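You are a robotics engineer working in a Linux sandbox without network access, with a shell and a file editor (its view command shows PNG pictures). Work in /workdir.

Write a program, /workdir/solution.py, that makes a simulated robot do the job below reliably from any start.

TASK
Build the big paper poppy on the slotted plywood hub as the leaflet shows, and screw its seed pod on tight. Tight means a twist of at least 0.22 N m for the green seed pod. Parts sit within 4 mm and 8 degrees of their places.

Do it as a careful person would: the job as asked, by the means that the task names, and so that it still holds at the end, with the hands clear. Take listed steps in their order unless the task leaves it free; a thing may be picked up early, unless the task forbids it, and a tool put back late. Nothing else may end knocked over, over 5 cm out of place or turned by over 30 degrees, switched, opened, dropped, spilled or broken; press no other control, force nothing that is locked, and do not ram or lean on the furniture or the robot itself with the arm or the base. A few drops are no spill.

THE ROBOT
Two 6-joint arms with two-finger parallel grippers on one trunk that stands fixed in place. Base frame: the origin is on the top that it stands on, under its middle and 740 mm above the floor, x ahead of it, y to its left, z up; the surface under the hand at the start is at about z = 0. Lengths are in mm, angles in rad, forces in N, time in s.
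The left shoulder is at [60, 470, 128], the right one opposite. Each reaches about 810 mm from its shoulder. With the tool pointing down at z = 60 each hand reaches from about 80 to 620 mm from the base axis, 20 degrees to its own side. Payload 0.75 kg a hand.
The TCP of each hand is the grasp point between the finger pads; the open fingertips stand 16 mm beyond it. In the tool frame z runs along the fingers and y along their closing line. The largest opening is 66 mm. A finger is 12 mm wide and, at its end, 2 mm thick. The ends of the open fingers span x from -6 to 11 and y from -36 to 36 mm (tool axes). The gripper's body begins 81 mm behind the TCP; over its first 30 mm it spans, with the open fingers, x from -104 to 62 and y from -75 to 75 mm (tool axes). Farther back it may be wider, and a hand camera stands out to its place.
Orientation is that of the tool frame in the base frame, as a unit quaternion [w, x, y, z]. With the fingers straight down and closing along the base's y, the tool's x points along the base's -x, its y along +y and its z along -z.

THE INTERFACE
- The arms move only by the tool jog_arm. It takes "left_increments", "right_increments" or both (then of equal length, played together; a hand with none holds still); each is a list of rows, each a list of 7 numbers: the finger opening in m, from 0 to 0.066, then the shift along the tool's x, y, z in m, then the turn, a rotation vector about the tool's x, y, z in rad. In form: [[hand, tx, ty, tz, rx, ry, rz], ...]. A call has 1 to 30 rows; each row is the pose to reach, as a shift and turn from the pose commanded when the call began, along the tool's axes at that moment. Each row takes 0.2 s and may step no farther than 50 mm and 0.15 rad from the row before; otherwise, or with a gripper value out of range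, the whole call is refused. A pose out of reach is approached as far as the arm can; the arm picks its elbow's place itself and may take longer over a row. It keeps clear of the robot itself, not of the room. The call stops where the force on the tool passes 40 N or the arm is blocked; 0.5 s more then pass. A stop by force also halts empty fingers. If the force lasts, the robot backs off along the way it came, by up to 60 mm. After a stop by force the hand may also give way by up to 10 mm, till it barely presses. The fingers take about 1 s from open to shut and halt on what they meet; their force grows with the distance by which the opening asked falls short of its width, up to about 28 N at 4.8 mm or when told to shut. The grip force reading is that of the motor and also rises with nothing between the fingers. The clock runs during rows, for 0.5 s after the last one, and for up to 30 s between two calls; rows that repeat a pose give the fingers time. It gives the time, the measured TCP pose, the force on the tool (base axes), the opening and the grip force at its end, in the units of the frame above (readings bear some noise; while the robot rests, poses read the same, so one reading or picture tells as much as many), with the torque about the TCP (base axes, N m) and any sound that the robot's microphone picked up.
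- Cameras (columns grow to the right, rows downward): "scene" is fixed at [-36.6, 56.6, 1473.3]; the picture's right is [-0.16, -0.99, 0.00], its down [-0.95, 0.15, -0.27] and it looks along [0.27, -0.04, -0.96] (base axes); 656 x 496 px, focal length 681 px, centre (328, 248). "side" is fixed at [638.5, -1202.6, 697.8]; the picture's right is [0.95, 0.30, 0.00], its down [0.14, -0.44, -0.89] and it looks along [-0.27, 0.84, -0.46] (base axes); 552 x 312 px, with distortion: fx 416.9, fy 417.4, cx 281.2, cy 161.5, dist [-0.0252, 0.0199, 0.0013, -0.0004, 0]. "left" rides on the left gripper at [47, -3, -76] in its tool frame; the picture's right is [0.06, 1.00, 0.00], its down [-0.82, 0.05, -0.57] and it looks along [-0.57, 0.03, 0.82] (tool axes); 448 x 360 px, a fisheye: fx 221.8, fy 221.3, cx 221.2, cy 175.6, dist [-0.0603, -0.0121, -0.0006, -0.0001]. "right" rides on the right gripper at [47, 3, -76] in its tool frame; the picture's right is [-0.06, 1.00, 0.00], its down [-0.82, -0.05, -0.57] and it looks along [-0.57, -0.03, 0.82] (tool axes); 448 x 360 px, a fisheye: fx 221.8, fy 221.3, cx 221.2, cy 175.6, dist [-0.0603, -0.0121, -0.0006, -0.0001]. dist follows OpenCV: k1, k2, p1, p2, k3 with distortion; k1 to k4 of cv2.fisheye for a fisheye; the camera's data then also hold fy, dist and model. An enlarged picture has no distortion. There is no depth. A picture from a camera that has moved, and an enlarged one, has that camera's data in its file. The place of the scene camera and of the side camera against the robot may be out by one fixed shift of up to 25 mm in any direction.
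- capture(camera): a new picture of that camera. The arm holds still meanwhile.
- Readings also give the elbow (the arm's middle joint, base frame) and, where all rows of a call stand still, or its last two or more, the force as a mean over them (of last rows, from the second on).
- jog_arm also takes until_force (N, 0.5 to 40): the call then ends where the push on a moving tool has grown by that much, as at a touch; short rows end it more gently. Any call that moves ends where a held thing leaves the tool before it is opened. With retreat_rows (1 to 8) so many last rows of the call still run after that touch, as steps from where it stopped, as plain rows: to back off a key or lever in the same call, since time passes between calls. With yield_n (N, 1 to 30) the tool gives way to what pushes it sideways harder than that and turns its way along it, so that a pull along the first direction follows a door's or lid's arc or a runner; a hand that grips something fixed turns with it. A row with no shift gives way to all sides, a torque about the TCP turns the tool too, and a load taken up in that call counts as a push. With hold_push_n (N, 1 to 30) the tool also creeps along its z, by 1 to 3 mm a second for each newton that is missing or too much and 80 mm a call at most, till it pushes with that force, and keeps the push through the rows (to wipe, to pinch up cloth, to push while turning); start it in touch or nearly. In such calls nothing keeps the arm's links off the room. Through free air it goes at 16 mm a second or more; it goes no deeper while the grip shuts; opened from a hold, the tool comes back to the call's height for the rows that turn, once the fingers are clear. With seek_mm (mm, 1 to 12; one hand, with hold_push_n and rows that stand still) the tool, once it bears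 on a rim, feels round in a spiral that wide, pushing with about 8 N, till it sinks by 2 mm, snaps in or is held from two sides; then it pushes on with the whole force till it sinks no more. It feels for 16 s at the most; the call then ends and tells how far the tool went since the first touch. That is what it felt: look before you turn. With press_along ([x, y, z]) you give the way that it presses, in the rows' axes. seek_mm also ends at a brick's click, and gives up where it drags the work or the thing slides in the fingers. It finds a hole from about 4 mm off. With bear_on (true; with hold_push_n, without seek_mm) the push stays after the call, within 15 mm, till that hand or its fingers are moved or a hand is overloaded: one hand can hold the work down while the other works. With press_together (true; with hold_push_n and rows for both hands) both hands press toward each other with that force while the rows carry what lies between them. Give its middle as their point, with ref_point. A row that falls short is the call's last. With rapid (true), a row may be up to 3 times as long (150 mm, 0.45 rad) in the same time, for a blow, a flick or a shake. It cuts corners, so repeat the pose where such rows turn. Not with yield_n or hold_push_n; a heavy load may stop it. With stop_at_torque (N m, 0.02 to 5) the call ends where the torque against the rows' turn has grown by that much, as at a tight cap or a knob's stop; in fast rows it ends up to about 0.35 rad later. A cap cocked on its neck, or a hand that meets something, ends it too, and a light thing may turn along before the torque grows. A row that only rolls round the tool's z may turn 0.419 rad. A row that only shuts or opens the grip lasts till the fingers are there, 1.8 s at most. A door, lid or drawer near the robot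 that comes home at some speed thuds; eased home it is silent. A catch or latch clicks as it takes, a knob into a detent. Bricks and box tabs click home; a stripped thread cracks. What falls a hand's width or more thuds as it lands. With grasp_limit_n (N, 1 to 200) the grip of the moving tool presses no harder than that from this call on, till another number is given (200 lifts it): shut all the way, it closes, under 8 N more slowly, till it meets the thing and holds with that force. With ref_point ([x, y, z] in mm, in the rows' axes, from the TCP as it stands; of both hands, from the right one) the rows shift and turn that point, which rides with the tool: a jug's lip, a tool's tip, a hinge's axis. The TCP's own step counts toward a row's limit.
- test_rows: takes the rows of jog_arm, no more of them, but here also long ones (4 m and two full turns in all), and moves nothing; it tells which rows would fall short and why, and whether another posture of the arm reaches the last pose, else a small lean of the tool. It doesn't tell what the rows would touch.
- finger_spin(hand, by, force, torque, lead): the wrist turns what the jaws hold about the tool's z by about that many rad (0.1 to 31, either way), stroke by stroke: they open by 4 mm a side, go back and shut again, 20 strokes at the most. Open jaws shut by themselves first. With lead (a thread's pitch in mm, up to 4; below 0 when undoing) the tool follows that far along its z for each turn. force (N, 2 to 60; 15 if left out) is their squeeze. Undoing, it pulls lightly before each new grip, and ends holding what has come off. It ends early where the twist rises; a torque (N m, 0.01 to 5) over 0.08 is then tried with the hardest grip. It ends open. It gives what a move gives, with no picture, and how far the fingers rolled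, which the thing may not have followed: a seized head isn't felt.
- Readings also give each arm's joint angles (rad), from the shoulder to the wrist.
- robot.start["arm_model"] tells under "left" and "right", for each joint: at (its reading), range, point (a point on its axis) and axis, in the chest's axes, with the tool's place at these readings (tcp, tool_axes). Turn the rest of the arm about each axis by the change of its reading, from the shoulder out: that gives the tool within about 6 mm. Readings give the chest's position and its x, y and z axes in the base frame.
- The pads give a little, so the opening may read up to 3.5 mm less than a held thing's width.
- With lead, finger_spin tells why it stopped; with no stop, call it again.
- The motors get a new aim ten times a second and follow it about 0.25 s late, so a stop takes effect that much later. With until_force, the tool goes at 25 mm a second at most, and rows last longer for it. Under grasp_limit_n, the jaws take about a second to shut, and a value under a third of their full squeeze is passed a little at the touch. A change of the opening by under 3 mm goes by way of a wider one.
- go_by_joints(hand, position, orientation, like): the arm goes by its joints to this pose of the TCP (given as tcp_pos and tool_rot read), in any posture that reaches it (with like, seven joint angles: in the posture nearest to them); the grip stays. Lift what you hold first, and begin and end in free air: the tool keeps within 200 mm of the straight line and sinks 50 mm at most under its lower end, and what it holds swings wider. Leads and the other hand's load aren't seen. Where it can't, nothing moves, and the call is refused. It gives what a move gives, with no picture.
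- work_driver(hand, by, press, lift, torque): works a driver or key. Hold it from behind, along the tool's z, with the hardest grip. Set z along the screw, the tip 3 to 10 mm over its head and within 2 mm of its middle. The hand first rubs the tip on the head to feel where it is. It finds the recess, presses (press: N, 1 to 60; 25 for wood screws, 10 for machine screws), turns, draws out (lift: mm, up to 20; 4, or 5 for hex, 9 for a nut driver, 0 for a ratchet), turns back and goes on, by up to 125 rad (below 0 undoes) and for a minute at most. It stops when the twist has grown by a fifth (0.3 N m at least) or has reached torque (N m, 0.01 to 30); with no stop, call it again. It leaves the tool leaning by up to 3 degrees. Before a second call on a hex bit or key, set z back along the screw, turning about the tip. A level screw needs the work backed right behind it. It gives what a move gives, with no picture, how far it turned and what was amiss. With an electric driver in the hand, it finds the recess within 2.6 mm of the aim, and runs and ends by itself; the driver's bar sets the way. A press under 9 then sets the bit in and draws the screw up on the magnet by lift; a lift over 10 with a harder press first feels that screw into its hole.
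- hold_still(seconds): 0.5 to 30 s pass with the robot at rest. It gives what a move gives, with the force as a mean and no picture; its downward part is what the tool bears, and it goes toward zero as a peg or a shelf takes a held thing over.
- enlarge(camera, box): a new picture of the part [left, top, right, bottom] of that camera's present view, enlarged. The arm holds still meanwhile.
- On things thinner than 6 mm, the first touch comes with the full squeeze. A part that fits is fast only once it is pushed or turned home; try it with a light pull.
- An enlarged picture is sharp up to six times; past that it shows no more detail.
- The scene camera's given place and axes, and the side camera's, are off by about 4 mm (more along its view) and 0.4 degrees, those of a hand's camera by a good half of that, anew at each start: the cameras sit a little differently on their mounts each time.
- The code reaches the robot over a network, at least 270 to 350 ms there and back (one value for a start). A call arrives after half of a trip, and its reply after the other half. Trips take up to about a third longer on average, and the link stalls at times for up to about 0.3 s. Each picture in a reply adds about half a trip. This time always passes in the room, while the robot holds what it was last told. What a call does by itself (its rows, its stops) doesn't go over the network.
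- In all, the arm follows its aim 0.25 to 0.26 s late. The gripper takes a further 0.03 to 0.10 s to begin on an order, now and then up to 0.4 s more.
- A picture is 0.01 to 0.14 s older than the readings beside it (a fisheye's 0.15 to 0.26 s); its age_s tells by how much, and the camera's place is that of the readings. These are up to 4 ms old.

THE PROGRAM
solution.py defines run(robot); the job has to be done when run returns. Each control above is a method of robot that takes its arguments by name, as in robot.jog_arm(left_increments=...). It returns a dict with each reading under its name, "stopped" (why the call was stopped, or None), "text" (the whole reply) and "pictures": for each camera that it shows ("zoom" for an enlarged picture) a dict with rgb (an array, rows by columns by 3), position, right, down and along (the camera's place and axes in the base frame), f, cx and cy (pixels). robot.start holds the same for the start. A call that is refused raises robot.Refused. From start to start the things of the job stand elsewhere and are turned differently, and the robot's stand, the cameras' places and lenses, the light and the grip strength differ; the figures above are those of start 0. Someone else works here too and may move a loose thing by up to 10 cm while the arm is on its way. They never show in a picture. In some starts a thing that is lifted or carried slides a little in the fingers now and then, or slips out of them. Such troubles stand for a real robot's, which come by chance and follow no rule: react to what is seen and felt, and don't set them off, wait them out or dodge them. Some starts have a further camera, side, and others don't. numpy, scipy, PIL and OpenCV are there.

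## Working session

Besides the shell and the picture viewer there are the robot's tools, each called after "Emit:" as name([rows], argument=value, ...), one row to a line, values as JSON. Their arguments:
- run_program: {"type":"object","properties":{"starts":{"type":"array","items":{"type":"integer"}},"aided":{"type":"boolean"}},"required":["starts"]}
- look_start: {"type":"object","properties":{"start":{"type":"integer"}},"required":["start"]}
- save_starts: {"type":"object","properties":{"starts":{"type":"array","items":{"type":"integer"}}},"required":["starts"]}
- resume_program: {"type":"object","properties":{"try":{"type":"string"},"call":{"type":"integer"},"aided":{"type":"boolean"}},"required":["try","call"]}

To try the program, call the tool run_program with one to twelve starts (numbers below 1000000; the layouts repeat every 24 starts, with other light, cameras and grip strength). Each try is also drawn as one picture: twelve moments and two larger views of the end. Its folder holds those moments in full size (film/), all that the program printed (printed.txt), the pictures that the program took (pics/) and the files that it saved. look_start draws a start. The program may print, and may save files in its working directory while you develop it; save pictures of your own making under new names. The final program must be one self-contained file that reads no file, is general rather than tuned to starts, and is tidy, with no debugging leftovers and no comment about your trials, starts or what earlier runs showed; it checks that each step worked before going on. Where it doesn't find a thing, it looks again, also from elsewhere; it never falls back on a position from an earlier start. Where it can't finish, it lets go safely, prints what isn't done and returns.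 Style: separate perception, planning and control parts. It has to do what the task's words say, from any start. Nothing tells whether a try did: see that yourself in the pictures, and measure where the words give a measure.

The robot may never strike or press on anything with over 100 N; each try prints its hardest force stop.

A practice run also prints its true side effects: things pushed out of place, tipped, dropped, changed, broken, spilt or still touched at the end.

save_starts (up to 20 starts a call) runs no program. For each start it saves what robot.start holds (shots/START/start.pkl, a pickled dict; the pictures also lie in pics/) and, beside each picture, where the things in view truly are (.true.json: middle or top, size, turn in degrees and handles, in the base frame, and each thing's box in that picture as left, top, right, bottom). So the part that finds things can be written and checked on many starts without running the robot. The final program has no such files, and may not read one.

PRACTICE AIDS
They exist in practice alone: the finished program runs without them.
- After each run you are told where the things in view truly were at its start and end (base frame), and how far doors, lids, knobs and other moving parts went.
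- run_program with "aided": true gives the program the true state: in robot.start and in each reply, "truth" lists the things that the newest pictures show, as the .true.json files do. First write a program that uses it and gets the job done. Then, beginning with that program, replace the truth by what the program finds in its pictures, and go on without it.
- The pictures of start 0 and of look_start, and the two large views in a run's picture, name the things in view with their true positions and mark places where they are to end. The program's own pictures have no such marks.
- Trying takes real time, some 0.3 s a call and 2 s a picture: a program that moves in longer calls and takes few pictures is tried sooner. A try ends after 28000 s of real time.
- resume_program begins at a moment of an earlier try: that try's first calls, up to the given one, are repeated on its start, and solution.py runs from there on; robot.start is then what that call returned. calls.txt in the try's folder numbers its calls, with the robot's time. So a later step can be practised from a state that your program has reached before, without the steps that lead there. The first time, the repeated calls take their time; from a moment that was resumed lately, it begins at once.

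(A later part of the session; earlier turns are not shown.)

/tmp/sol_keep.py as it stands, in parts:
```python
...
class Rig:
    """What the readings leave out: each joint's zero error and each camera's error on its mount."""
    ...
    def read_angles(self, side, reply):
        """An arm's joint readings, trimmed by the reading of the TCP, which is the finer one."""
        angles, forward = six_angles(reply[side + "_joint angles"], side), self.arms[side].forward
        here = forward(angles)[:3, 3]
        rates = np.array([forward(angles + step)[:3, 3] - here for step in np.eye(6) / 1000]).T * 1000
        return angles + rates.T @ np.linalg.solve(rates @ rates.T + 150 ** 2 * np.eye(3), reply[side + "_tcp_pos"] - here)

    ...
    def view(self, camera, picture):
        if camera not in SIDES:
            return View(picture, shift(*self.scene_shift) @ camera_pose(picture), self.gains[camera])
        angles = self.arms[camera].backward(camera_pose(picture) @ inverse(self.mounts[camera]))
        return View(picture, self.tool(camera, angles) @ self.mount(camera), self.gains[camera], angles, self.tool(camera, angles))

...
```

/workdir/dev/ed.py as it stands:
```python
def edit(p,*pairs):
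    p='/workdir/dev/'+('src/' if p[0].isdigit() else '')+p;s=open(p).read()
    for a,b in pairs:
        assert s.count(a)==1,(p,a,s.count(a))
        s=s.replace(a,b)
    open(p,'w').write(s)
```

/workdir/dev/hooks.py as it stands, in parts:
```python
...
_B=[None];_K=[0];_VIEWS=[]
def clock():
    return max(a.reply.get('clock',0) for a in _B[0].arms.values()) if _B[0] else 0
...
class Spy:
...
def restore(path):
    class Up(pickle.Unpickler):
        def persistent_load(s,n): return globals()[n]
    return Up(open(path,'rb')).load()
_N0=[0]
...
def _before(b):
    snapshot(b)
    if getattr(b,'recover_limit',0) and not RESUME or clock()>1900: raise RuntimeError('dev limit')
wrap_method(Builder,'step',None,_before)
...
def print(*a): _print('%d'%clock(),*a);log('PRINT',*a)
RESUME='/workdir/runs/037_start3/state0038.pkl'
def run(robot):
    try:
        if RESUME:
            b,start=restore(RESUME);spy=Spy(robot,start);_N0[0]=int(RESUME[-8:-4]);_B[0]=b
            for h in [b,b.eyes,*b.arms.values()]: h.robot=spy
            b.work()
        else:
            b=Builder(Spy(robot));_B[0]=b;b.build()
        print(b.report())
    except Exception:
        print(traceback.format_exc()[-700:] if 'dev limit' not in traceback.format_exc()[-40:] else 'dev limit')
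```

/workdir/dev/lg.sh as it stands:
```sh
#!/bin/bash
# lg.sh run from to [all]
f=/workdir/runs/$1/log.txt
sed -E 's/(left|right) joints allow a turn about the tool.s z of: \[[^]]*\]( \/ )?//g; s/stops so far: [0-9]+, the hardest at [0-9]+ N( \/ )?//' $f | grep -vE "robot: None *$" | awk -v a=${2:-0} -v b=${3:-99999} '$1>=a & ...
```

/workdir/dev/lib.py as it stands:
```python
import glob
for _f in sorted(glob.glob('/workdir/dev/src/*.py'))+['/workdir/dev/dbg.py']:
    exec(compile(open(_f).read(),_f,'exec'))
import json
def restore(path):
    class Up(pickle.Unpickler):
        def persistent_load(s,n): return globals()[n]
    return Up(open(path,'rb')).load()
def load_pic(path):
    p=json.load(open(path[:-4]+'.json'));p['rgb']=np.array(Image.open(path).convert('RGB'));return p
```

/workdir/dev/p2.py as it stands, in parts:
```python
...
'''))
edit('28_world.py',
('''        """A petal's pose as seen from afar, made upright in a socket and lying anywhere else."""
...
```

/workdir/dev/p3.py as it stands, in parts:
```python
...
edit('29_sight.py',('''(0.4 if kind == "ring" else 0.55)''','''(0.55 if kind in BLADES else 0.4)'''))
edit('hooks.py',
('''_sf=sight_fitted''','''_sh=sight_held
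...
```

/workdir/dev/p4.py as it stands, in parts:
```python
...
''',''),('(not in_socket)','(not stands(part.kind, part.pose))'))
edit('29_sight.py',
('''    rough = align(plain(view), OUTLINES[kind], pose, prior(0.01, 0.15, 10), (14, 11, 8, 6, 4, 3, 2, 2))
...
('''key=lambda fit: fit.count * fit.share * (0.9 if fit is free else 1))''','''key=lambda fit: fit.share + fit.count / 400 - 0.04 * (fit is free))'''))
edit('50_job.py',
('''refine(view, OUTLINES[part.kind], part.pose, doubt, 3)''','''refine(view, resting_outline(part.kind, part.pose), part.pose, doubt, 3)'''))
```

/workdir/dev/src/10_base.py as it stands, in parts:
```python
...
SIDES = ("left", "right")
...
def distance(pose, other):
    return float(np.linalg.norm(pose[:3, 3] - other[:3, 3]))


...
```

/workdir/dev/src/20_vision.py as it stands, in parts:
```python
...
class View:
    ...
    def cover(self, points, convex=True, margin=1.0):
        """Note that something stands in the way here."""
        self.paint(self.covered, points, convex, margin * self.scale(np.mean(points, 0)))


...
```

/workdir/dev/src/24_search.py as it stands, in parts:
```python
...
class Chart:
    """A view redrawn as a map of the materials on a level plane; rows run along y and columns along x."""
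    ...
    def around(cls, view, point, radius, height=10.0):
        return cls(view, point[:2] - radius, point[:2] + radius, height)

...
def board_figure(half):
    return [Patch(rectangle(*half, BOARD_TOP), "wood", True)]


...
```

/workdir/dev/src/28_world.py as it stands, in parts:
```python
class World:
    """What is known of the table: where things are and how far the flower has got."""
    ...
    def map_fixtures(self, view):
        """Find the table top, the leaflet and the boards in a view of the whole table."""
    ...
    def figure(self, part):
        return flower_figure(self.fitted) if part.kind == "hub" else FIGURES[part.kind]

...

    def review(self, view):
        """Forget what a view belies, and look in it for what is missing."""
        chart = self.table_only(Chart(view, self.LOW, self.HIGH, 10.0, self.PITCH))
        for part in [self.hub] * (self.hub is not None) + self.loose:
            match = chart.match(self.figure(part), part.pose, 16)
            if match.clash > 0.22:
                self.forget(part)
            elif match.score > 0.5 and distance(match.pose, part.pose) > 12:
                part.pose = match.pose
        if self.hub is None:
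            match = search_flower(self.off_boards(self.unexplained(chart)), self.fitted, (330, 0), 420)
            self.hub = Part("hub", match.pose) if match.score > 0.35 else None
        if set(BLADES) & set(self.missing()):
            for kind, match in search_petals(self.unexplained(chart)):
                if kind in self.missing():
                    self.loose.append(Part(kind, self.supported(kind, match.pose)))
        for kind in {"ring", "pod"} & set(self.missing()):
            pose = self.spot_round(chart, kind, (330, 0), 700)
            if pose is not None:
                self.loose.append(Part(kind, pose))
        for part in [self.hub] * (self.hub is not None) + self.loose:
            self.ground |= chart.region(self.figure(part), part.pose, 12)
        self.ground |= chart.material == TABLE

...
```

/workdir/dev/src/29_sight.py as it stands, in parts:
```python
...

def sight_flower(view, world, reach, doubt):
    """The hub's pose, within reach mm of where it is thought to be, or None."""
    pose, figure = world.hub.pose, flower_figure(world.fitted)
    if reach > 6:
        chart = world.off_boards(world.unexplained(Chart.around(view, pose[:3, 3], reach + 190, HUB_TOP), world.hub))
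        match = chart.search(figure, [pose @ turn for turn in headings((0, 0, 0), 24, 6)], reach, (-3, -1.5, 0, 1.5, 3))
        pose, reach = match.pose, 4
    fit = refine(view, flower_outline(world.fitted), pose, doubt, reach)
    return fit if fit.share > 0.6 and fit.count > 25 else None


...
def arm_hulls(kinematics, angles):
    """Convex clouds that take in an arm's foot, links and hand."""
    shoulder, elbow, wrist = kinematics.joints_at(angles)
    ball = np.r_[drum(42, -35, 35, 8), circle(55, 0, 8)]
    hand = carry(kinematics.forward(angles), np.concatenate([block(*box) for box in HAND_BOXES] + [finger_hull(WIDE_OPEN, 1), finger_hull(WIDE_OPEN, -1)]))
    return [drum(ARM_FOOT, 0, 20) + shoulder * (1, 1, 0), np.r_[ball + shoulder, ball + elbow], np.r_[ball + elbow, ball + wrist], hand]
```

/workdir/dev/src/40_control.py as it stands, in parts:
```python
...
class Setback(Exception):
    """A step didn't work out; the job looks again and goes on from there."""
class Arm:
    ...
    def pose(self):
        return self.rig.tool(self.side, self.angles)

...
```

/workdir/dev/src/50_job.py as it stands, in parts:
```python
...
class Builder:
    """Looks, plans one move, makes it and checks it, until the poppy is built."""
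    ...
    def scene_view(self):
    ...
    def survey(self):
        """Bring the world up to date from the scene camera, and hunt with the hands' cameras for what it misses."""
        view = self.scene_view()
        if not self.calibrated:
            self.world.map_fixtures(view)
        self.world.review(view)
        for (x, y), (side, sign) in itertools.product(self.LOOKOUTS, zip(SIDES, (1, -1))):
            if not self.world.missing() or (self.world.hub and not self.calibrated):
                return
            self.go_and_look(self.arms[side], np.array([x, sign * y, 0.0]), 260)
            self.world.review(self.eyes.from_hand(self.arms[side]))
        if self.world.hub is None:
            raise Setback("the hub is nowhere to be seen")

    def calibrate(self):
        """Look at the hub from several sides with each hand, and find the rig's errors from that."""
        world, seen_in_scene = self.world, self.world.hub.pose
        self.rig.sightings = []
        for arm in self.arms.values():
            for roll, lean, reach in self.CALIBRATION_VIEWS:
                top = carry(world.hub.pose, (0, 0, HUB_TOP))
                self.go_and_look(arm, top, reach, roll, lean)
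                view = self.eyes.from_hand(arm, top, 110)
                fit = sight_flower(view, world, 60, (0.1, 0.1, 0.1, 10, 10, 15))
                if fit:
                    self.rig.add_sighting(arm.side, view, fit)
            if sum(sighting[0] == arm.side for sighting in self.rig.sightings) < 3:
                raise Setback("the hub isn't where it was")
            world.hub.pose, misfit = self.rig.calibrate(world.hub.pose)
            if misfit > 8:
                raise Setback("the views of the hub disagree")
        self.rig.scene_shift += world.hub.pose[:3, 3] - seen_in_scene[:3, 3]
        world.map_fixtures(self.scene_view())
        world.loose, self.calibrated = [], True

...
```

```bash
cd /workdir/dev; grep -h CAL ../runs/037_start*/log.txt | cut -c1-200; ./lg.sh 037_start23 0 200 all | head -50
```

```text
  45 CAL [306.3 -47.4 0.0 | yaw -0.5 tilt 0.0] 1.21 [0.1, 0.3, -0.0, 1.0, -1.0, 4.8] [-0.0, 0.0, 0.0, 0.0, 0.0, -0.0] T[300.0 -50.0 0.0 | yaw -90.0 tilt 0.0]
  83 CAL [302.9 -49.2 0.0 | yaw -0.7 tilt 0.0] 1.15 [-0.3, 0.3, -0.1, 1.1, -1.0, 4.6] [0.2, -0.2, 0.2, -0.4, -1.1, -0.1] T[300.0 -50.0 0.0 | yaw -90.0 tilt 0.0]
  44 CAL [343.6 41.3 0.0 | yaw 0.1 tilt 0.0] 1.35 [0.0, 0.2, 0.1, 1.0, -1.7, 1.2] [-0.0, -0.0, -0.0, -0.0, 0.0, -0.0] T[336.0 39.0 0.0 | yaw -179.0 tilt 0.0]
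  81 CAL [340.7 39.2 0.0 | yaw -0.2 tilt 0.0] 1.37 [-0.4, 0.2, 0.1, 1.0, -1.7, 1.1] [-0.1, -0.1, -0.2, -0.2, -0.1, -0.2] T[336.0 39.0 0.0 | yaw -179.0 tilt 0.0]
  41 CAL [154.8 112.8 0.0 | yaw 2.6 tilt 0.0] 2.17 [-0.1, -0.3, 0.4, 3.0, -3.0, -1.4] [0.0, 0.0, 0.0, -0.0, 0.0, 0.0] T[141.0 108.0 0.0 | yaw 1.0 tilt 0.0]
  80 CAL [146.7 107.7 0.0 | yaw 1.5 tilt 0.0] 2.09 [-1.5, 0.2, -0.2, 3.0, -2.9, -1.6] [1.2, 0.7, -0.3, -3.6, -2.0, -1.7] T[141.0 108.0 0.0 | yaw 1.0 tilt 0.0]
  47 CAL [410.0 -87.1 0.0 | yaw 38.8 tilt 0.0] 1.18 [-0.1, 0.4, 0.2, 2.9, 0.4, 4.1] [-0.0, -0.0, 0.0, 0.0, -0.0, -0.0] T[406.0 -93.0 0.0 | yaw -50.0 tilt 0.0]
  85 CAL [402.1 -91.8 0.0 | yaw 38.8 tilt 0.0] 1.50 [-1.1, 0.4, 0.2, 3.2, 0.4, 3.1] [0.0, -0.4, 0.2, 1.0, 0.5, 1.0] T[406.0 -93.0 0.0 | yaw -50.0 tilt 0.0]
  45 CAL [428.5 149.9 0.0 | yaw 40.0 tilt 0.0] 1.73 [0.1, -0.2, 0.0, -0.6, -1.4, 0.5] [0.0, -0.0, -0.0, -0.0, -0.0, 0.0] T[424.0 151.0 0.0 | yaw 40.0 tilt 0.0]
  84 CAL [426.9 147.6 0.0 | yaw 39.9 tilt 0.0] 1.80 [-0.3, -0.1, -0.1, -0.5, -1.4, 0.1] [0.9, 0.5, -0.5, -3.7, 0.2, -0.6] T[424.0 151.0 0.0 | yaw 40.0 tilt 0.0]
  44 CAL [335.8 115.5 0.0 | yaw 30.4 tilt 0.0] 1.45 [0.0, -0.4, 0.3, -0.9, -2.9, -1.2] [0.0, 0.0, -0.0, 0.0, -0.0, -0.0] T[328.0 117.0 0.0 | yaw 120.0 tilt 0.0]
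  82 CAL [335.9 116.9 0.0 | yaw 30.1 tilt 0.0] 1.57 [0.2, -0.6, 0.5, -1.0, -2.9, -0.7] [-2.2, -0.1, -0.1, 4.7, -0.3, 1.1] T[328.0 117.0 0.0 | yaw 120.0 tilt 0.0]
  45 CAL [474.2 38.5 0.0 | yaw 2.9 tilt 0.0] 1.15 [0.1, 0.0, -0.0, 1.3, 0.6, 4.0] [-0.0, -0.0, 0.0, -0.0, 0.0, -0.0] T[473.0 34.0 0.0 | yaw 93.0 tilt 0.0]
  84 CAL [473.5 37.5 0.0 | yaw 3.2 tilt 0.0] 1.96 [-0.1, 0.0, -0.0, 1.4, 0.6, 3.5] [1.0, 0.1, -0.0, -1.6, -1.3, 0.4] T[473.0 34.0 0.0 | yaw 93.0 tilt 0.0]
  46 CAL [304.6 -6.1 0.0 | yaw -1.5 tilt 0.0] 1.41 [0.1, 0.2, -0.2, -2.3, 0.9, -2.1] [-0.0, -0.0, 0.0, 0.0, -0.0, -0.0] T[314.0 -1.0 0.0 | yaw 0.0 tilt 0.0]
  83 CAL [318.2 0.9 0.0 | yaw 0.4 tilt 0.0] 1.57 [1.7, 0.2, -0.3, -2.3, 0.9, -2.4] [1.5, 0.2, 0.4, -3.3, -3.1, -0.3] T[314.0 -1.0 0.0 | yaw 0.0 tilt 0.0]
  43 CAL [395.5 160.6 0.0 | yaw -13.5 tilt 0.0] 1.04 [-0.0, -0.0, -0.2, -2.6, -1.3, 0.3] [0.0, -0.0, -0.0, -0.0, -0.0, 0.0] T[394.0 168.0 0.0 | yaw -103.0 tilt 0.0]
  80 CAL [381.6 145.1 0.0 | yaw -15.6 tilt 0.0] 1.79 [-2.7, 0.1, -0.4, -2.5, -1.3, -0.3] [-2.2, 0.0, -0.0, -2.4, -2.3, 0.9] T[340.0 159.0 0.0 | yaw -99.0 tilt 0.0]
  46 CAL [482.1 -130.1 0.0 | yaw 5.8 tilt 0.0] 1.45 [-0.1, 0.0, 0.0, 0.3, -1.8, -1.6] [-0.0, -0.0, -0.0, -0.0, 0.0, -0.0] T[475.0 -131.0 0.0 | yaw -84.0 tilt 0.0]
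  84 CAL [476.5 -134.1 0.0 | yaw 6.1 tilt 0.0] 1.48 [-0.9, 0.1, -0.2, 1.0, -1.7, -2.8] [-0.2, -0.2, 0.4, -0.4, -0.0, 1.4] T[475.0 -131.0 0.0 | yaw -84.0 tilt 0.0]
  46 CAL [393.3 66.3 0.0 | yaw 6.1 tilt 0.0] 1.34 [-0.2, 0.3, -0.3, 3.1, -0.3, -2.2] [0.0, -0.0, 0.0, 0.0, 0.0, 0.0] T[385.0 59.0 0.0 | yaw -174.0 tilt 0.0]
  84 CAL [388.0 61.8 0.0 | yaw 5.4 tilt 0.0] 1.37 [-1.0, 0.4, -0.3, 3.1, -0.3, -2.3] [-0.5, 0.0, -0.4, 1.7, 0.1, 3.5] T[385.0 59.0 0.0 | yaw -174.0 tilt 0.0]
  45 CAL [369.4 1.6 0.0 | yaw 2.5 tilt 0.0] 2.12 [0.1, -0.1, -0.4, -1.4, 0.2, 1.4] [0.0, -0.0, 0.0, 0.0, -0.0, 0.0] T[370.0 5.0 0.0 | yaw 92.0 tilt 0.0]
  83 CAL [370.7 2.2 0.0 | yaw 2.9 tilt 0.0] 1.76 [0.2, -0.1, -0.4, -1.3, 0.2, 1.1] [1.1, 0.1, 0.3, -3.5, -0.7, 2.6] T[370.0 5.0 0.0 | yaw 92.0 tilt 0.0]
   2 STEP call 2 fitted []
  15 SURVEY 1 missing [] hub [390.0 158.0 0.0 | yaw -13.0 tilt 0.0]
  25     f001_sight_flower sh1.00/301 [395.4 173.9 -4.7 | yaw -14.4 tilt 2.7] d (2.7 0.5 1.5 deg, 3.47 -0.22 -4.74 mm)
  29     f002_sight_flower sh1.00/309 [399.2 178.2 -2.1 | yaw -13.9 tilt 3.1] d (3.1 -0.0 -0.9 deg, 0.54 1.47 -2.09 mm)
  34     f003_sight_flower sh1.00/305 [397.9 176.6 -1.8 | yaw -13.9 tilt 2.8] d (2.8 0.3 -0.9 deg, 1.17 2.09 -1.77 mm)
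  43     f004_sight_flower sh1.00/309 [399.1 176.6 -1.9 | yaw -13.9 tilt 3.0] d (3.0 -0.0 -0.9 deg, 0.25 1.88 -1.85 mm)
  43 CAL [395.5 160.6 0.0 | yaw -13.5 tilt 0.0] 1.04 [-0.0, -0.0, -0.2, -2.6, -1.3, 0.3] [0.0, -0.0, -0.0, -0.0, -0.0, 0.0] T[394.0 168.0 0.0 | yaw -103.0 tilt 0.0]
  63     f005_sight_flower sh1.00/280 [341.1 152.2 -2.8 | yaw -12.6 tilt 3.0] d (-1.8 2.4 1.0 deg, -1.30 2.14 -2.84 mm)
  67     f006_sight_flower sh1.00/280 [340.0 151.7 -2.9 | yaw -12.5 tilt 3.0] d (-1.7 2.5 1.1 deg, -1.16 1.40 -2.92 mm)
  72     f007_sight_flower sh1.00/234 [339.9 151.9 -3.7 | yaw -12.5 tilt 2.8] d (-1.3 2.4 -0.4 deg, -0.66 1.89 -3.75 mm)
  80     f008_sight_flower sh1.00/277 [341.4 151.6 -4.0 | yaw -12.5 tilt 3.2] d (-1.9 2.5 1.1 deg, -1.62 1.28 -3.99 mm)
  80 CAL [381.6 145.1 0.0 | yaw -15.6 tilt 0.0] 1.79 [-2.7, 0.1, -0.4, -2.5, -1.3, -0.3] [-2.2, 0.0, -0.0, -2.4, -2.3, 0.9] T[340.0 159.0 0.0 | yaw -99.0 tilt 0.0]
  92 STEP call 38 fitted []
  92 SURVEY 2 missing [] hub [326.0 138.0 0.0 | yaw -9.5 tilt 0.0]
  92 PLAN left ring [219.8 142.2 0.0 | yaw 0.0 tilt 0.0]->None [19.3 246.2 0.0 | yaw 0.0 tilt 0.0] cost 0.2 lean 0
 104     f010_sight_loose sh0.99/95 [220.9 151.3 1.2 | yaw -0.0 tilt 0.0] d (-0.0 0.0 -0.0 deg, -0.88 -1.04 1.17 mm)
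 104   inspected [220.9 151.3 1.2 | yaw -0.0 tilt 0.0] T[233.0 165.0 0.0 | yaw -3.0 tilt 0.0]
 104 PLAN left ring [220.9 151.3 1.2 | yaw -0.0 tilt 0.0]->None [96.6 265.8 0.0 | yaw 0.0 tilt 0.0] cost 0.4 lean 0
 108     f011_pick_up sh0.81/84 [221.1 151.6 -0.5 | yaw -0.0 tilt 0.0] d (0.0 -0.0 0.0 deg, 0.15 0.26 -1.62 mm)
 111   close_in [0.2, -0.6, -0.2]
 113   sink [223.6 149.7  18.8] [-1.  -1.6  1.5]
 114   gap 55.90 31.30
 119     f012_held (-0.6 -1.3 0.0 deg, 0.51 -0.28 -0.42 mm)
 119   grip True (-0.7 -1.4 0.3 deg, 0.72 -0.45 0.47 mm) T[102.0 273.0 44.0 | yaw -3.0 tilt 0.0] [97.2 264.2 43.1 | yaw -0.1 tilt 2.0]
 119   onward (None, array([ 97., 266.])) grip (-0.7 -1.4 0.3 deg, 0.72 -0.45 0.47 mm)
 123   close_in [0.7, -0.2, -1.3]
 125   sink [ 99.7 263.1  18.4] [-2.1  1.  11.5]
 125   let go  [-2.1  1.  11.5]
 128 STEP call 56 fitted []
 134 SURVEY 3 missing [] hub [326.0 138.0 0.0 | yaw -9.5 tilt 0.0]
 134 PLAN right small [91.1 5.4 3.9 | yaw 0.0 tilt 41.0]->None [155.3 -153.0 3.9 | yaw -160.0 tilt 41.0] cost 0.4 lean 12
 144     f014_sight_loose sh0.98/115 [147.4 22.2 2.7 | yaw -6.5 tilt 39.0] d (-0.8 1.3 -0.3 deg, -3.45 -0.86 2.58 mm)
 144     f015_sight_loose sh0.99/115 [147.2 22.2 3.3 | yaw -6.3 tilt 39.4] d (-0.8 -0.9 -0.5 deg, -0.30 -0.52 -0.04 mm)
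 144     f016_sight_loose sh0.99/115 [147.3 22.2 3.3 | yaw -6.3 tilt 39.4] d (-0.7 -0.9 -0.5 deg, -0.31 -0.50 -0.02 mm)
 144   inspected [147.2 22.2 3.3 | yaw -6.3 tilt 39.4] T[106.7 28.0 3.3 | yaw 0.0 tilt 41.0]
 144 PLAN right small [147.2 22.2 3.3 | yaw -6.3 tilt 39.4]->None [155.3 -153.0 3.9 | yaw -160.0 tilt 41.0] cost 0.4 lean 12
 147     f017_pick_up sh0.99/119 [141.9 20.2 -0.6 | yaw -7.6 tilt 39.9] d (-2.4 0.5 -0.9 deg, -1.50 -2.52 -6.25 mm)
 151   close_in [-0.6, 0.2, 1.2]
 153   sink [165.8  19.1  28.4] [0.2 0.6 1.6]
 155   gap 14.90 30.40
 165     f018_held (-1.4 -1.4 0.7 deg, -0.33 -0.99 -1.94 mm)
 165     f019_held (-0.1 0.2 -0.2 deg, -0.05 0.11 0.26 mm)
 165   grip True (-0.9 -1.6 0.5 deg, 0.77 -0.60 -0.80 mm) T[129.9 -152.2 43.2 | yaw -154.0 tilt 39.0] [156.4 -154.2 46.0 | yaw -159.9 tilt 39.5]
 165   onward (None, array([ 155., -153.])) grip (-0.9 -1.6 0.5 deg, 0.77 -0.60 -0.80 mm)
 170   close_in [0.6, 1.3, 0.7]
 171   sink [ 130.9 -159.8   33.1] [ 0.1 -2.2  7.7]
 171   let go  [ 0.1 -2.2  7.7]
 175 STEP call 79 fitted []
 186 SURVEY 4 missing [] hub [326.0 138.0 0.0 | yaw -9.5 tilt 0.0]
 186 PLAN left hub [326.0 138.0 0.0 | yaw -9.5 tilt 0.0]->None [177.9 66.0 0.0 | yaw -24.5 tilt 0.0] cost 0.1 lean 0
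```

```bash
cd /workdir/dev; sed -n 50,90p src/26_rig.py; cat ../runs/037_start23/printed.txt
```

```text
        if camera not in SIDES:
            return View(picture, shift(*self.scene_shift) @ camera_pose(picture), self.gains[camera])
        angles = self.arms[camera].backward(camera_pose(picture) @ inverse(self.mounts[camera]))
        return View(picture, self.tool(camera, angles) @ self.mount(camera), self.gains[camera], angles, self.tool(camera, angles))

    def add_sighting(self, side, view, fit):
        doubt = np.sqrt(4 * np.diag(np.linalg.inv(fit.firmness)) + self.SIGHT_DOUBT ** 2)
        self.sightings.append((side, view.angles, inverse(view.pose) @ fit.pose, doubt))

    def calibrate(self, hub):
        """Fit the errors so that all sightings show one hub that lies flat on the table.

        Gives its pose, and the worst misfit as a multiple of what is to be expected.
        """
        def adopt(values):
            for side, block_of_values in zip(SIDES, values[:24].reshape(2, 12)):
                self.joint_errors[side] = block_of_values[:6] * self.JOINT_DOUBT
                self.mount_errors[side] = block_of_values[6:] * self.MOUNT_DOUBT
            return frame(rot_z(heading(hub) + values[26] * DEG), (*(hub[:2, 3] + values[24:26]), 0))

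        def misfit(values):
            pose = adopt(values)
            return np.concatenate([values[:24], values[24:] / 50] + [
                difference(pose, self.tool(side, angles) @ self.mount(side) @ seen) / doubt
                for side, angles, seen, doubt in self.sightings] + [
                carry(self.mount(side) @ seen, (PAD_X, 0, FINGER_TIP)) / 0.7 - np.divide((PAD_X, 0, FINGER_TIP), 0.7)
                for side, seen in self.fingertips.items()])
        result = least_squares(misfit, np.zeros(27), loss="soft_l1", f_scale=2.5, max_nfev=30)
        return adopt(result.x), np.abs(result.fun).max()


def six_angles(readings, side):
    """The angles of an arm's six moving joints; the left arm mirrors the right one."""
    angles = np.delete(np.array(readings, float), 2)
    return angles * (-1, 1, 1, -1, 1, -1) if side == "left" else angles
1253 The poppy is built, and its seed pod has borne a twist of 0.39 N m.
```

```bash
cd /workdir/dev; tail -3 ../runs/038_start3/calls.txt | cut -c1-150; cat > /tmp/e.py <<'E'
from ed import edit
edit('50_job.py',
('''        if not self.calibrated:
            self.world.map_fixtures(view)
        self.world.review(view)
''','''        if not self.calibrated:
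            self.world.hub, self.world.loose = None, []
        if not self.calibrated or any(self.world.has_moved(view, board_figure(board.half), board.pose, 15) for board in self.world.boards):
            self.world.map_fixtures(view)
        self.world.review(view)
'''),
('''        self.rig.scene_shift += world.hub.pose[:3, 3] - seen_in_scene[:3, 3]
''','''        if world.has_moved(self.scene_view(), world.figure(world.hub), seen_in_scene, 5):
            raise Setback("the hub was moved while it was being measured")
        self.rig.scene_shift += world.hub.pose[:3, 3] - seen_in_scene[:3, 3]
'''))
edit('28_world.py',
('''    def review(self, view):''','''    def has_moved(self, view, figure, pose, within):
        """Whether a view belies that a thing is within so many mm of a pose."""
        match = Chart.around(view, pose[:3, 3], 220).match(figure, pose, 30)
        return match.clash > 0.22 or (match.score > 0.5 and distance(match.pose, pose) > within)

    def review(self, view):'''))
E
PYTHONPATH=. python3 /tmp/e.py
cat > t_moved.py <<'E'
from lib import *
for n in range(24):
    st=pickle.load(open('/workdir/shots/%d/start.pkl'%n,'rb'));rig=Rig(st);w=World();v=rig.view('scene',st['pictures']['scene'])
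    for s in SIDES:
        for h in arm_hulls(rig.arms[s],rig.read_angles(s,st)): v.cover(h)
    w.map_fixtures(v);w.review(v);o=[]
    for fig,p in [(board_figure(b.half),b.pose) for b in w.boards]+([(w.figure(w.hub),w.hub.pose)] if w.hub else []):
        m=Chart.around(v,p[:3,3],220).match(fig,p,30);o.append('%.2f/%.2f/%.0f'%(m.score,m.clash,distance(m.pose,p)))
    print(n,*o)
E
python3 t_moved.py
```

```text
153 362.2 s enlarge
154 365.3 s jog_arm
155 365.6 s enlarge
0 0.48/0.04/0
1 0.29/0.00/4 0.77/0.07/0
2 0.23/0.00/2 0.29/0.00/2 0.79/0.06/0
3 0.88/0.01/4 0.83/0.06/0
4 0.86/0.01/0 0.21/0.00/8 0.78/0.09/0
5 0.22/0.00/3 0.60/0.05/0
6 0.62/0.01/4 0.47/0.01/2
7 0.35/0.02/4 0.42/0.02/0
8 0.64/0.00/3 0.89/0.01/2 0.85/0.06/0
9 0.55/0.01/2 0.63/0.04/0
10 0.44/0.01/3 0.24/0.02/2 0.49/0.03/0
11 0.35/0.00/4 0.26/0.00/2 0.84/0.06/0
12 0.82/0.07/0
13 0.58/0.00/3 0.50/0.06/0
14 0.65/0.01/30 0.63/0.00/3 0.87/0.05/0
15 0.43/0.01/2 0.40/0.04/0
16 0.87/0.01/2 0.66/0.00/3 0.70/0.14/0
17 0.80/0.01/6 0.29/0.00/0 0.51/0.04/0
18 0.74/0.00/4 0.70/0.01/32 0.84/0.06/0
19 0.44/0.01/4 0.38/0.01/2 0.60/0.07/0
20 0.82/0.01/3 0.80/0.09/0
21 0.42/0.01/2 0.58/0.04/0
22 0.49/0.01/0 0.16/0.06/3 0.75/0.03/0
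23 0.87/0.00/20 0.56/0.01/0 0.83/0.07/0
```

```bash
cd /workdir/dev; cat > /tmp/e.py <<'E'
from ed import edit
edit('50_job.py',
("self.world.has_moved(view, board_figure(board.half), board.pose, 15)","has_moved(view, board_figure(board.half), board.pose)"),
("world.has_moved(self.scene_view(), world.figure(world.hub), seen_in_scene, 5)","has_moved(self.scene_view(), world.figure(world.hub), seen_in_scene)"))
edit('28_world.py',
('''    def has_moved(self, view, figure, pose, within):
        """Whether a view belies that a thing is within so many mm of a pose."""
        match = Chart.around(view, pose[:3, 3], 220).match(figure, pose, 30)
        return match.clash > 0.22 or (match.score > 0.5 and distance(match.pose, pose) > within)

''',''))
edit('29_sight.py',
('''def sight_flower(''','''def has_moved(view, figure, pose):
    """Whether a view belies that a thing is still at some pose."""
    chart = Chart.around(view, pose[:3, 3], 220)
    here, around = chart.match(figure, pose, 4), chart.match(figure, pose, 30)
    return here.clash > 0.25 or around.score > here.score + 0.12


def sight_flower('''))
E
PYTHONPATH=. python3 /tmp/e.py
sed -i "s|m=Chart.around.*|o.append(''.join('01'[int(has_moved(v,fig,shift(d,d/2)@p))] for d in (0,6,10,20,50,90)))|" t_moved.py; python3 t_moved.py | tr '\n' ';'
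python3 - <<'E'
s=open('hooks.py').read()
s=s.replace("""            b,start=restore(RESUME);spy=Spy(robot,start);_N0[0]=int(RESUME[-8:-4]);_B[0]=b
""","""            b,start=restore(RESUME);spy=Spy(robot,start);_N0[0]=int(RESUME[-8:-4]);_B[0]=b;_T0[0]=clock()
            if not hasattr(b.planner,'shifts'):
                b.planner.shifts=Counter()
                for a in b.arms.values(): a.kin.refused=[]
""")
s=s.replace("or clock()>1900: raise","or clock()-_T0[0]>LIMIT: raise").replace("_SB=[0]\n","_SB=[0];_T0=[0];LIMIT=1900\n")
open('hooks.py','w').write(s)
E
cp ../runs/038_start3/state0117.pkl ../runs/038_start3/state0155.pkl; sed -i "s|^RESUME=.*|RESUME='/workdir/runs/038_start3/state0155.pkl'|" hooks.py
cat > e21.py <<'E'

LIMIT=450
_work=Builder.work
def work(self):
    self.world.loose=[];_work(self)
Builder.work=work
E
./build.sh dbg.py hooks.py e21.py
```

```text
0 001111;1 000011 001111;2 000000 000011 001111;3 000111 001111;4 000111 000011 001111;5 000000 001111;6 000011 000011;7 000011 001111;8 000011 000011 001111;9 000011 001111;10 000111 000011 001110;11 000011 000000 001111;12 001111;13 000011 001110;14 000011 000011 001111;15 000111 001100;16 000011 000011 001111;17 000111 000011 001110;18 000111 000000 001111;19 000001 000010 001111;20 000111 001110;21 000111 001111;22 000111 000011 001110;23 000011 000011 001111;2686 ../solution.py
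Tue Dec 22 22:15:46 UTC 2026
```

Emit:
resume_program(try="038_start3", call=155, aided=true)

```text
start 3: the program ran to its end; ended at 827 s after 232 calls; force stops 0; side effects: none; picture: runs/039_start3/film.png
truly, at the start (base frame, mm): slotted plywood hub middle [475.0, -131.0, 30.0], turned -84.0 degrees; large red petal middle [187.0, 322.0, 8.0], turned 117.0 degrees; large red petal middle [502.0, 375.0, 8.0], turned 128.0 degrees; large red petal middle [318.0, 93.0, 36.0], turned 93.0 degrees; large red petal middle [490.0, 101.0, 36.0], turned 93.0 degrees; small orange petal middle [109.0, -281.0, 9.0], turned 116.0 degrees; small orange petal middle [492.0, -309.0, 12.0], turned -69.0 degrees; small orange petal middle [212.0, -565.0, 9.0], turned 108.0 degrees; small orange petal middle [565.0, -495.0, 9.0], turned 116.0 degrees; black stamen ring middle [153.0, 101.0, 6.0], turned 172.0 degrees; green seed pod middle [342.0, -181.0, 15.0], turned 166.0 degrees; small petal board middle [381.0, -383.0, 14.0], turned -104.0 degrees; large petal board middle [403.0, 116.0, 14.0], turned -87.0 degrees; leaflet middle [696.0, -151.0, 133.0], turned -89.0 degrees; notebook middle [690.0, -720.0, 7.0], turned -82.0 degrees
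truly, at the end (base frame, mm): slotted plywood hub middle [235.0, -66.0, 30.0], turned -84.0 degrees; large red petal middle [248.0, -171.0, 30.0], turned -84.0 degrees; large red petal middle [341.0, -55.0, 30.0], turned 6.0 degrees; large red petal middle [130.0, -78.0, 30.0], turned -174.0 degrees; large red petal middle [224.0, 39.0, 30.0], turned 96.0 degrees; small orange petal middle [84.0, 132.0, 21.0], turned -61.0 degrees; small orange petal middle [492.0, -309.0, 12.0], turned -69.0 degrees; small orange petal middle [212.0, -565.0, 9.0], turned 108.0 degrees; small orange petal middle [565.0, -495.0, 9.0], turned 116.0 degrees; black stamen ring middle [-44.0, -242.0, 6.0], turned 6.0 degrees; green seed pod middle [385.0, -224.0, 15.0], turned -165.0 degrees; large petal board middle [400.0, 121.0, 14.0], turned -87.0 degrees; small petal board middle [381.0, -383.0, 14.0], turned -104.0 degrees; leaflet middle [696.0, -151.0, 133.0], turned -89.0 degrees
825 dev limit
```

```bash
cd /workdir/dev; ./lg.sh 039_start3 | grep -E "PLAN|PRINT|inspected|robot:|gap|SURVEY" | cut -c1-190 | head -70
```

```text
 373 SURVEY 1 missing [] hub [476.5 -134.1 0.0 | yaw 6.1 tilt 0.0]
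 373 PLAN right pod [245.9 -28.0 0.0 | yaw 0.0 tilt 0.0]->None [386.2 -226.5 0.0 | yaw 0.0 tilt 0.0] cost 0.2 lean 0
 389   inspected [243.1 -16.7 16.6 | yaw -74.6 tilt 89.4] T[249.0 -28.0 2.0 | yaw -150.0 tilt 0.0]
 389 PLAN right pod [243.1 -16.7 16.6 | yaw -74.6 tilt 89.4]->None [386.2 -226.5 0.0 | yaw -30.0 tilt 0.0] cost 0.2 lean 48
 407   gap 32.50 33.20
 426 SURVEY 2 missing [] hub [476.5 -134.1 0.0 | yaw 6.1 tilt 0.0]
 426 PLAN right large [192.0 -104.7 2.2 | yaw -102.0 tilt 22.0]->None [113.5 -213.3 2.2 | yaw -160.0 tilt 22.0] cost 0.6 lean 12
 435   inspected [196.1 -104.8 36.4 | yaw -100.1 tilt 165.5] T[177.6 -203.0 61.9 | yaw 80.0 tilt 164.0]
 435 PLAN right large [196.1 -104.8 36.4 | yaw -100.1 tilt 165.5]->None [372.7 -607.2 81.2 | yaw -100.0 tilt 62.0] cost 1.7 lean 156
 453   gap 15.10 32.90
 467    robot: None heard: thud
 480 SURVEY 3 missing [] hub [476.5 -134.1 0.0 | yaw 6.1 tilt 0.0]
 480 PLAN right ring [145.7 -2.0 0.0 | yaw 0.0 tilt 0.0]->None [77.2 -226.5 0.0 | yaw 0.0 tilt 0.0] cost 0.1 lean 0
 491   inspected [151.9 -1.8 10.2 | yaw 180.0 tilt 180.0] T[150.0 -1.0 0.0 | yaw -164.0 tilt 0.0]
 491 PLAN right ring [151.9 -1.8 10.2 | yaw 180.0 tilt 180.0]->None [-5.3 -190.2 61.2 | yaw -9.7 tilt 64.0] cost 4.2 lean 144
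 503   gap 56.00 32.70
 529 SURVEY 4 missing [] hub [476.5 -134.1 0.0 | yaw 6.1 tilt 0.0]
 529 PLAN right hub [476.5 -134.1 0.0 | yaw 6.1 tilt 0.0]->None [234.7 -66.0 0.0 | yaw 6.1 tilt 0.0] cost 0.1 lean 0
 536   inspected [476.6 -133.9 -0.1 | yaw 6.1 tilt 0.0] T[475.0 -131.0 0.0 | yaw -84.0 tilt 0.0]
 536 PLAN right hub [476.6 -133.9 -0.1 | yaw 6.1 tilt 0.0]->None [234.7 -66.0 0.0 | yaw 6.1 tilt 0.0] cost 0.1 lean 0
 549   gap 23.40 33.20
 574 SURVEY 5 missing [] hub [234.7 -66.0 0.0 | yaw 6.1 tilt 0.0]
 574 PLAN left large [316.6 44.0 12.0 | yaw 93.0 tilt 5.0]->4 [183.0 -71.5 4.0 | yaw -173.9 tilt 0.0] cost 0.4 lean 4
 581   inspected [323.9 36.3 14.0 | yaw 92.2 tilt 5.6] T[320.9 38.3 12.2 | yaw 93.0 tilt 5.0]
 581 PLAN left large [323.9 36.3 14.0 | yaw 92.2 tilt 5.6]->4 [183.0 -71.5 4.0 | yaw -173.9 tilt 0.0] cost 0.3 lean 12
 592   gap 15.00 32.30
 630    robot: stopped in row 3 (left hand): it sank and bears again, or is held from two sides; the commanded pose is now the measured one the left tool went since the first touch: [-0.1, 1
 656 SURVEY 6 missing [] hub [236.9 -65.5 0.4 | yaw 6.2 tilt 0.0]
 656 PLAN left large [488.5 50.0 12.0 | yaw 93.0 tilt 5.0]->2 [231.3 -13.8 4.4 | yaw 96.2 tilt 0.0] cost 1.3 lean 4
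 664   inspected [496.0 42.7 14.6 | yaw 92.1 tilt 6.4] T[493.9 47.3 12.2 | yaw 93.0 tilt 5.0]
 664 PLAN left large [496.0 42.7 14.6 | yaw 92.1 tilt 6.4]->2 [231.3 -13.8 4.4 | yaw 96.2 tilt 0.0] cost 1.5 lean 4
 679   gap 15.00 33.10
 718 SURVEY 7 missing [] hub [236.8 -65.8 0.5 | yaw 6.4 tilt 0.0]
 718 PLAN left large [540.8 338.9 2.2 | yaw 129.0 tilt 22.0]->0 [288.5 -60.0 4.5 | yaw 6.4 tilt 0.0] cost 0.4 lean 12
 724   inspected [545.5 325.2 0.3 | yaw 128.0 tilt 21.2] T[538.5 328.2 1.2 | yaw 128.0 tilt 22.0]
 724 PLAN left large [545.5 325.2 0.3 | yaw 128.0 tilt 21.2]->0 [288.5 -60.0 4.5 | yaw 6.4 tilt 0.0] cost 0.4 lean 12
 737   gap 15.00 33.10
 772 SURVEY 8 missing [] hub [237.0 -67.8 -0.0 | yaw 5.7 tilt 0.0]
 772 PLAN right large [383.2 -591.1 2.2 | yaw -99.0 tilt 22.0]->6 [242.2 -119.5 4.0 | yaw -84.3 tilt 0.0] cost 0.4 lean 12
 776   inspected [380.9 -579.9 0.9 | yaw -99.4 tilt 21.4] T[382.3 -576.4 1.2 | yaw -99.0 tilt 22.0]
 776 PLAN right large [380.9 -579.9 0.9 | yaw -99.4 tilt 21.4]->6 [242.2 -119.5 4.0 | yaw -84.3 tilt 0.0] cost 0.4 lean 12
 787   gap 14.90 33.10
 825 PRINT dev limit
```

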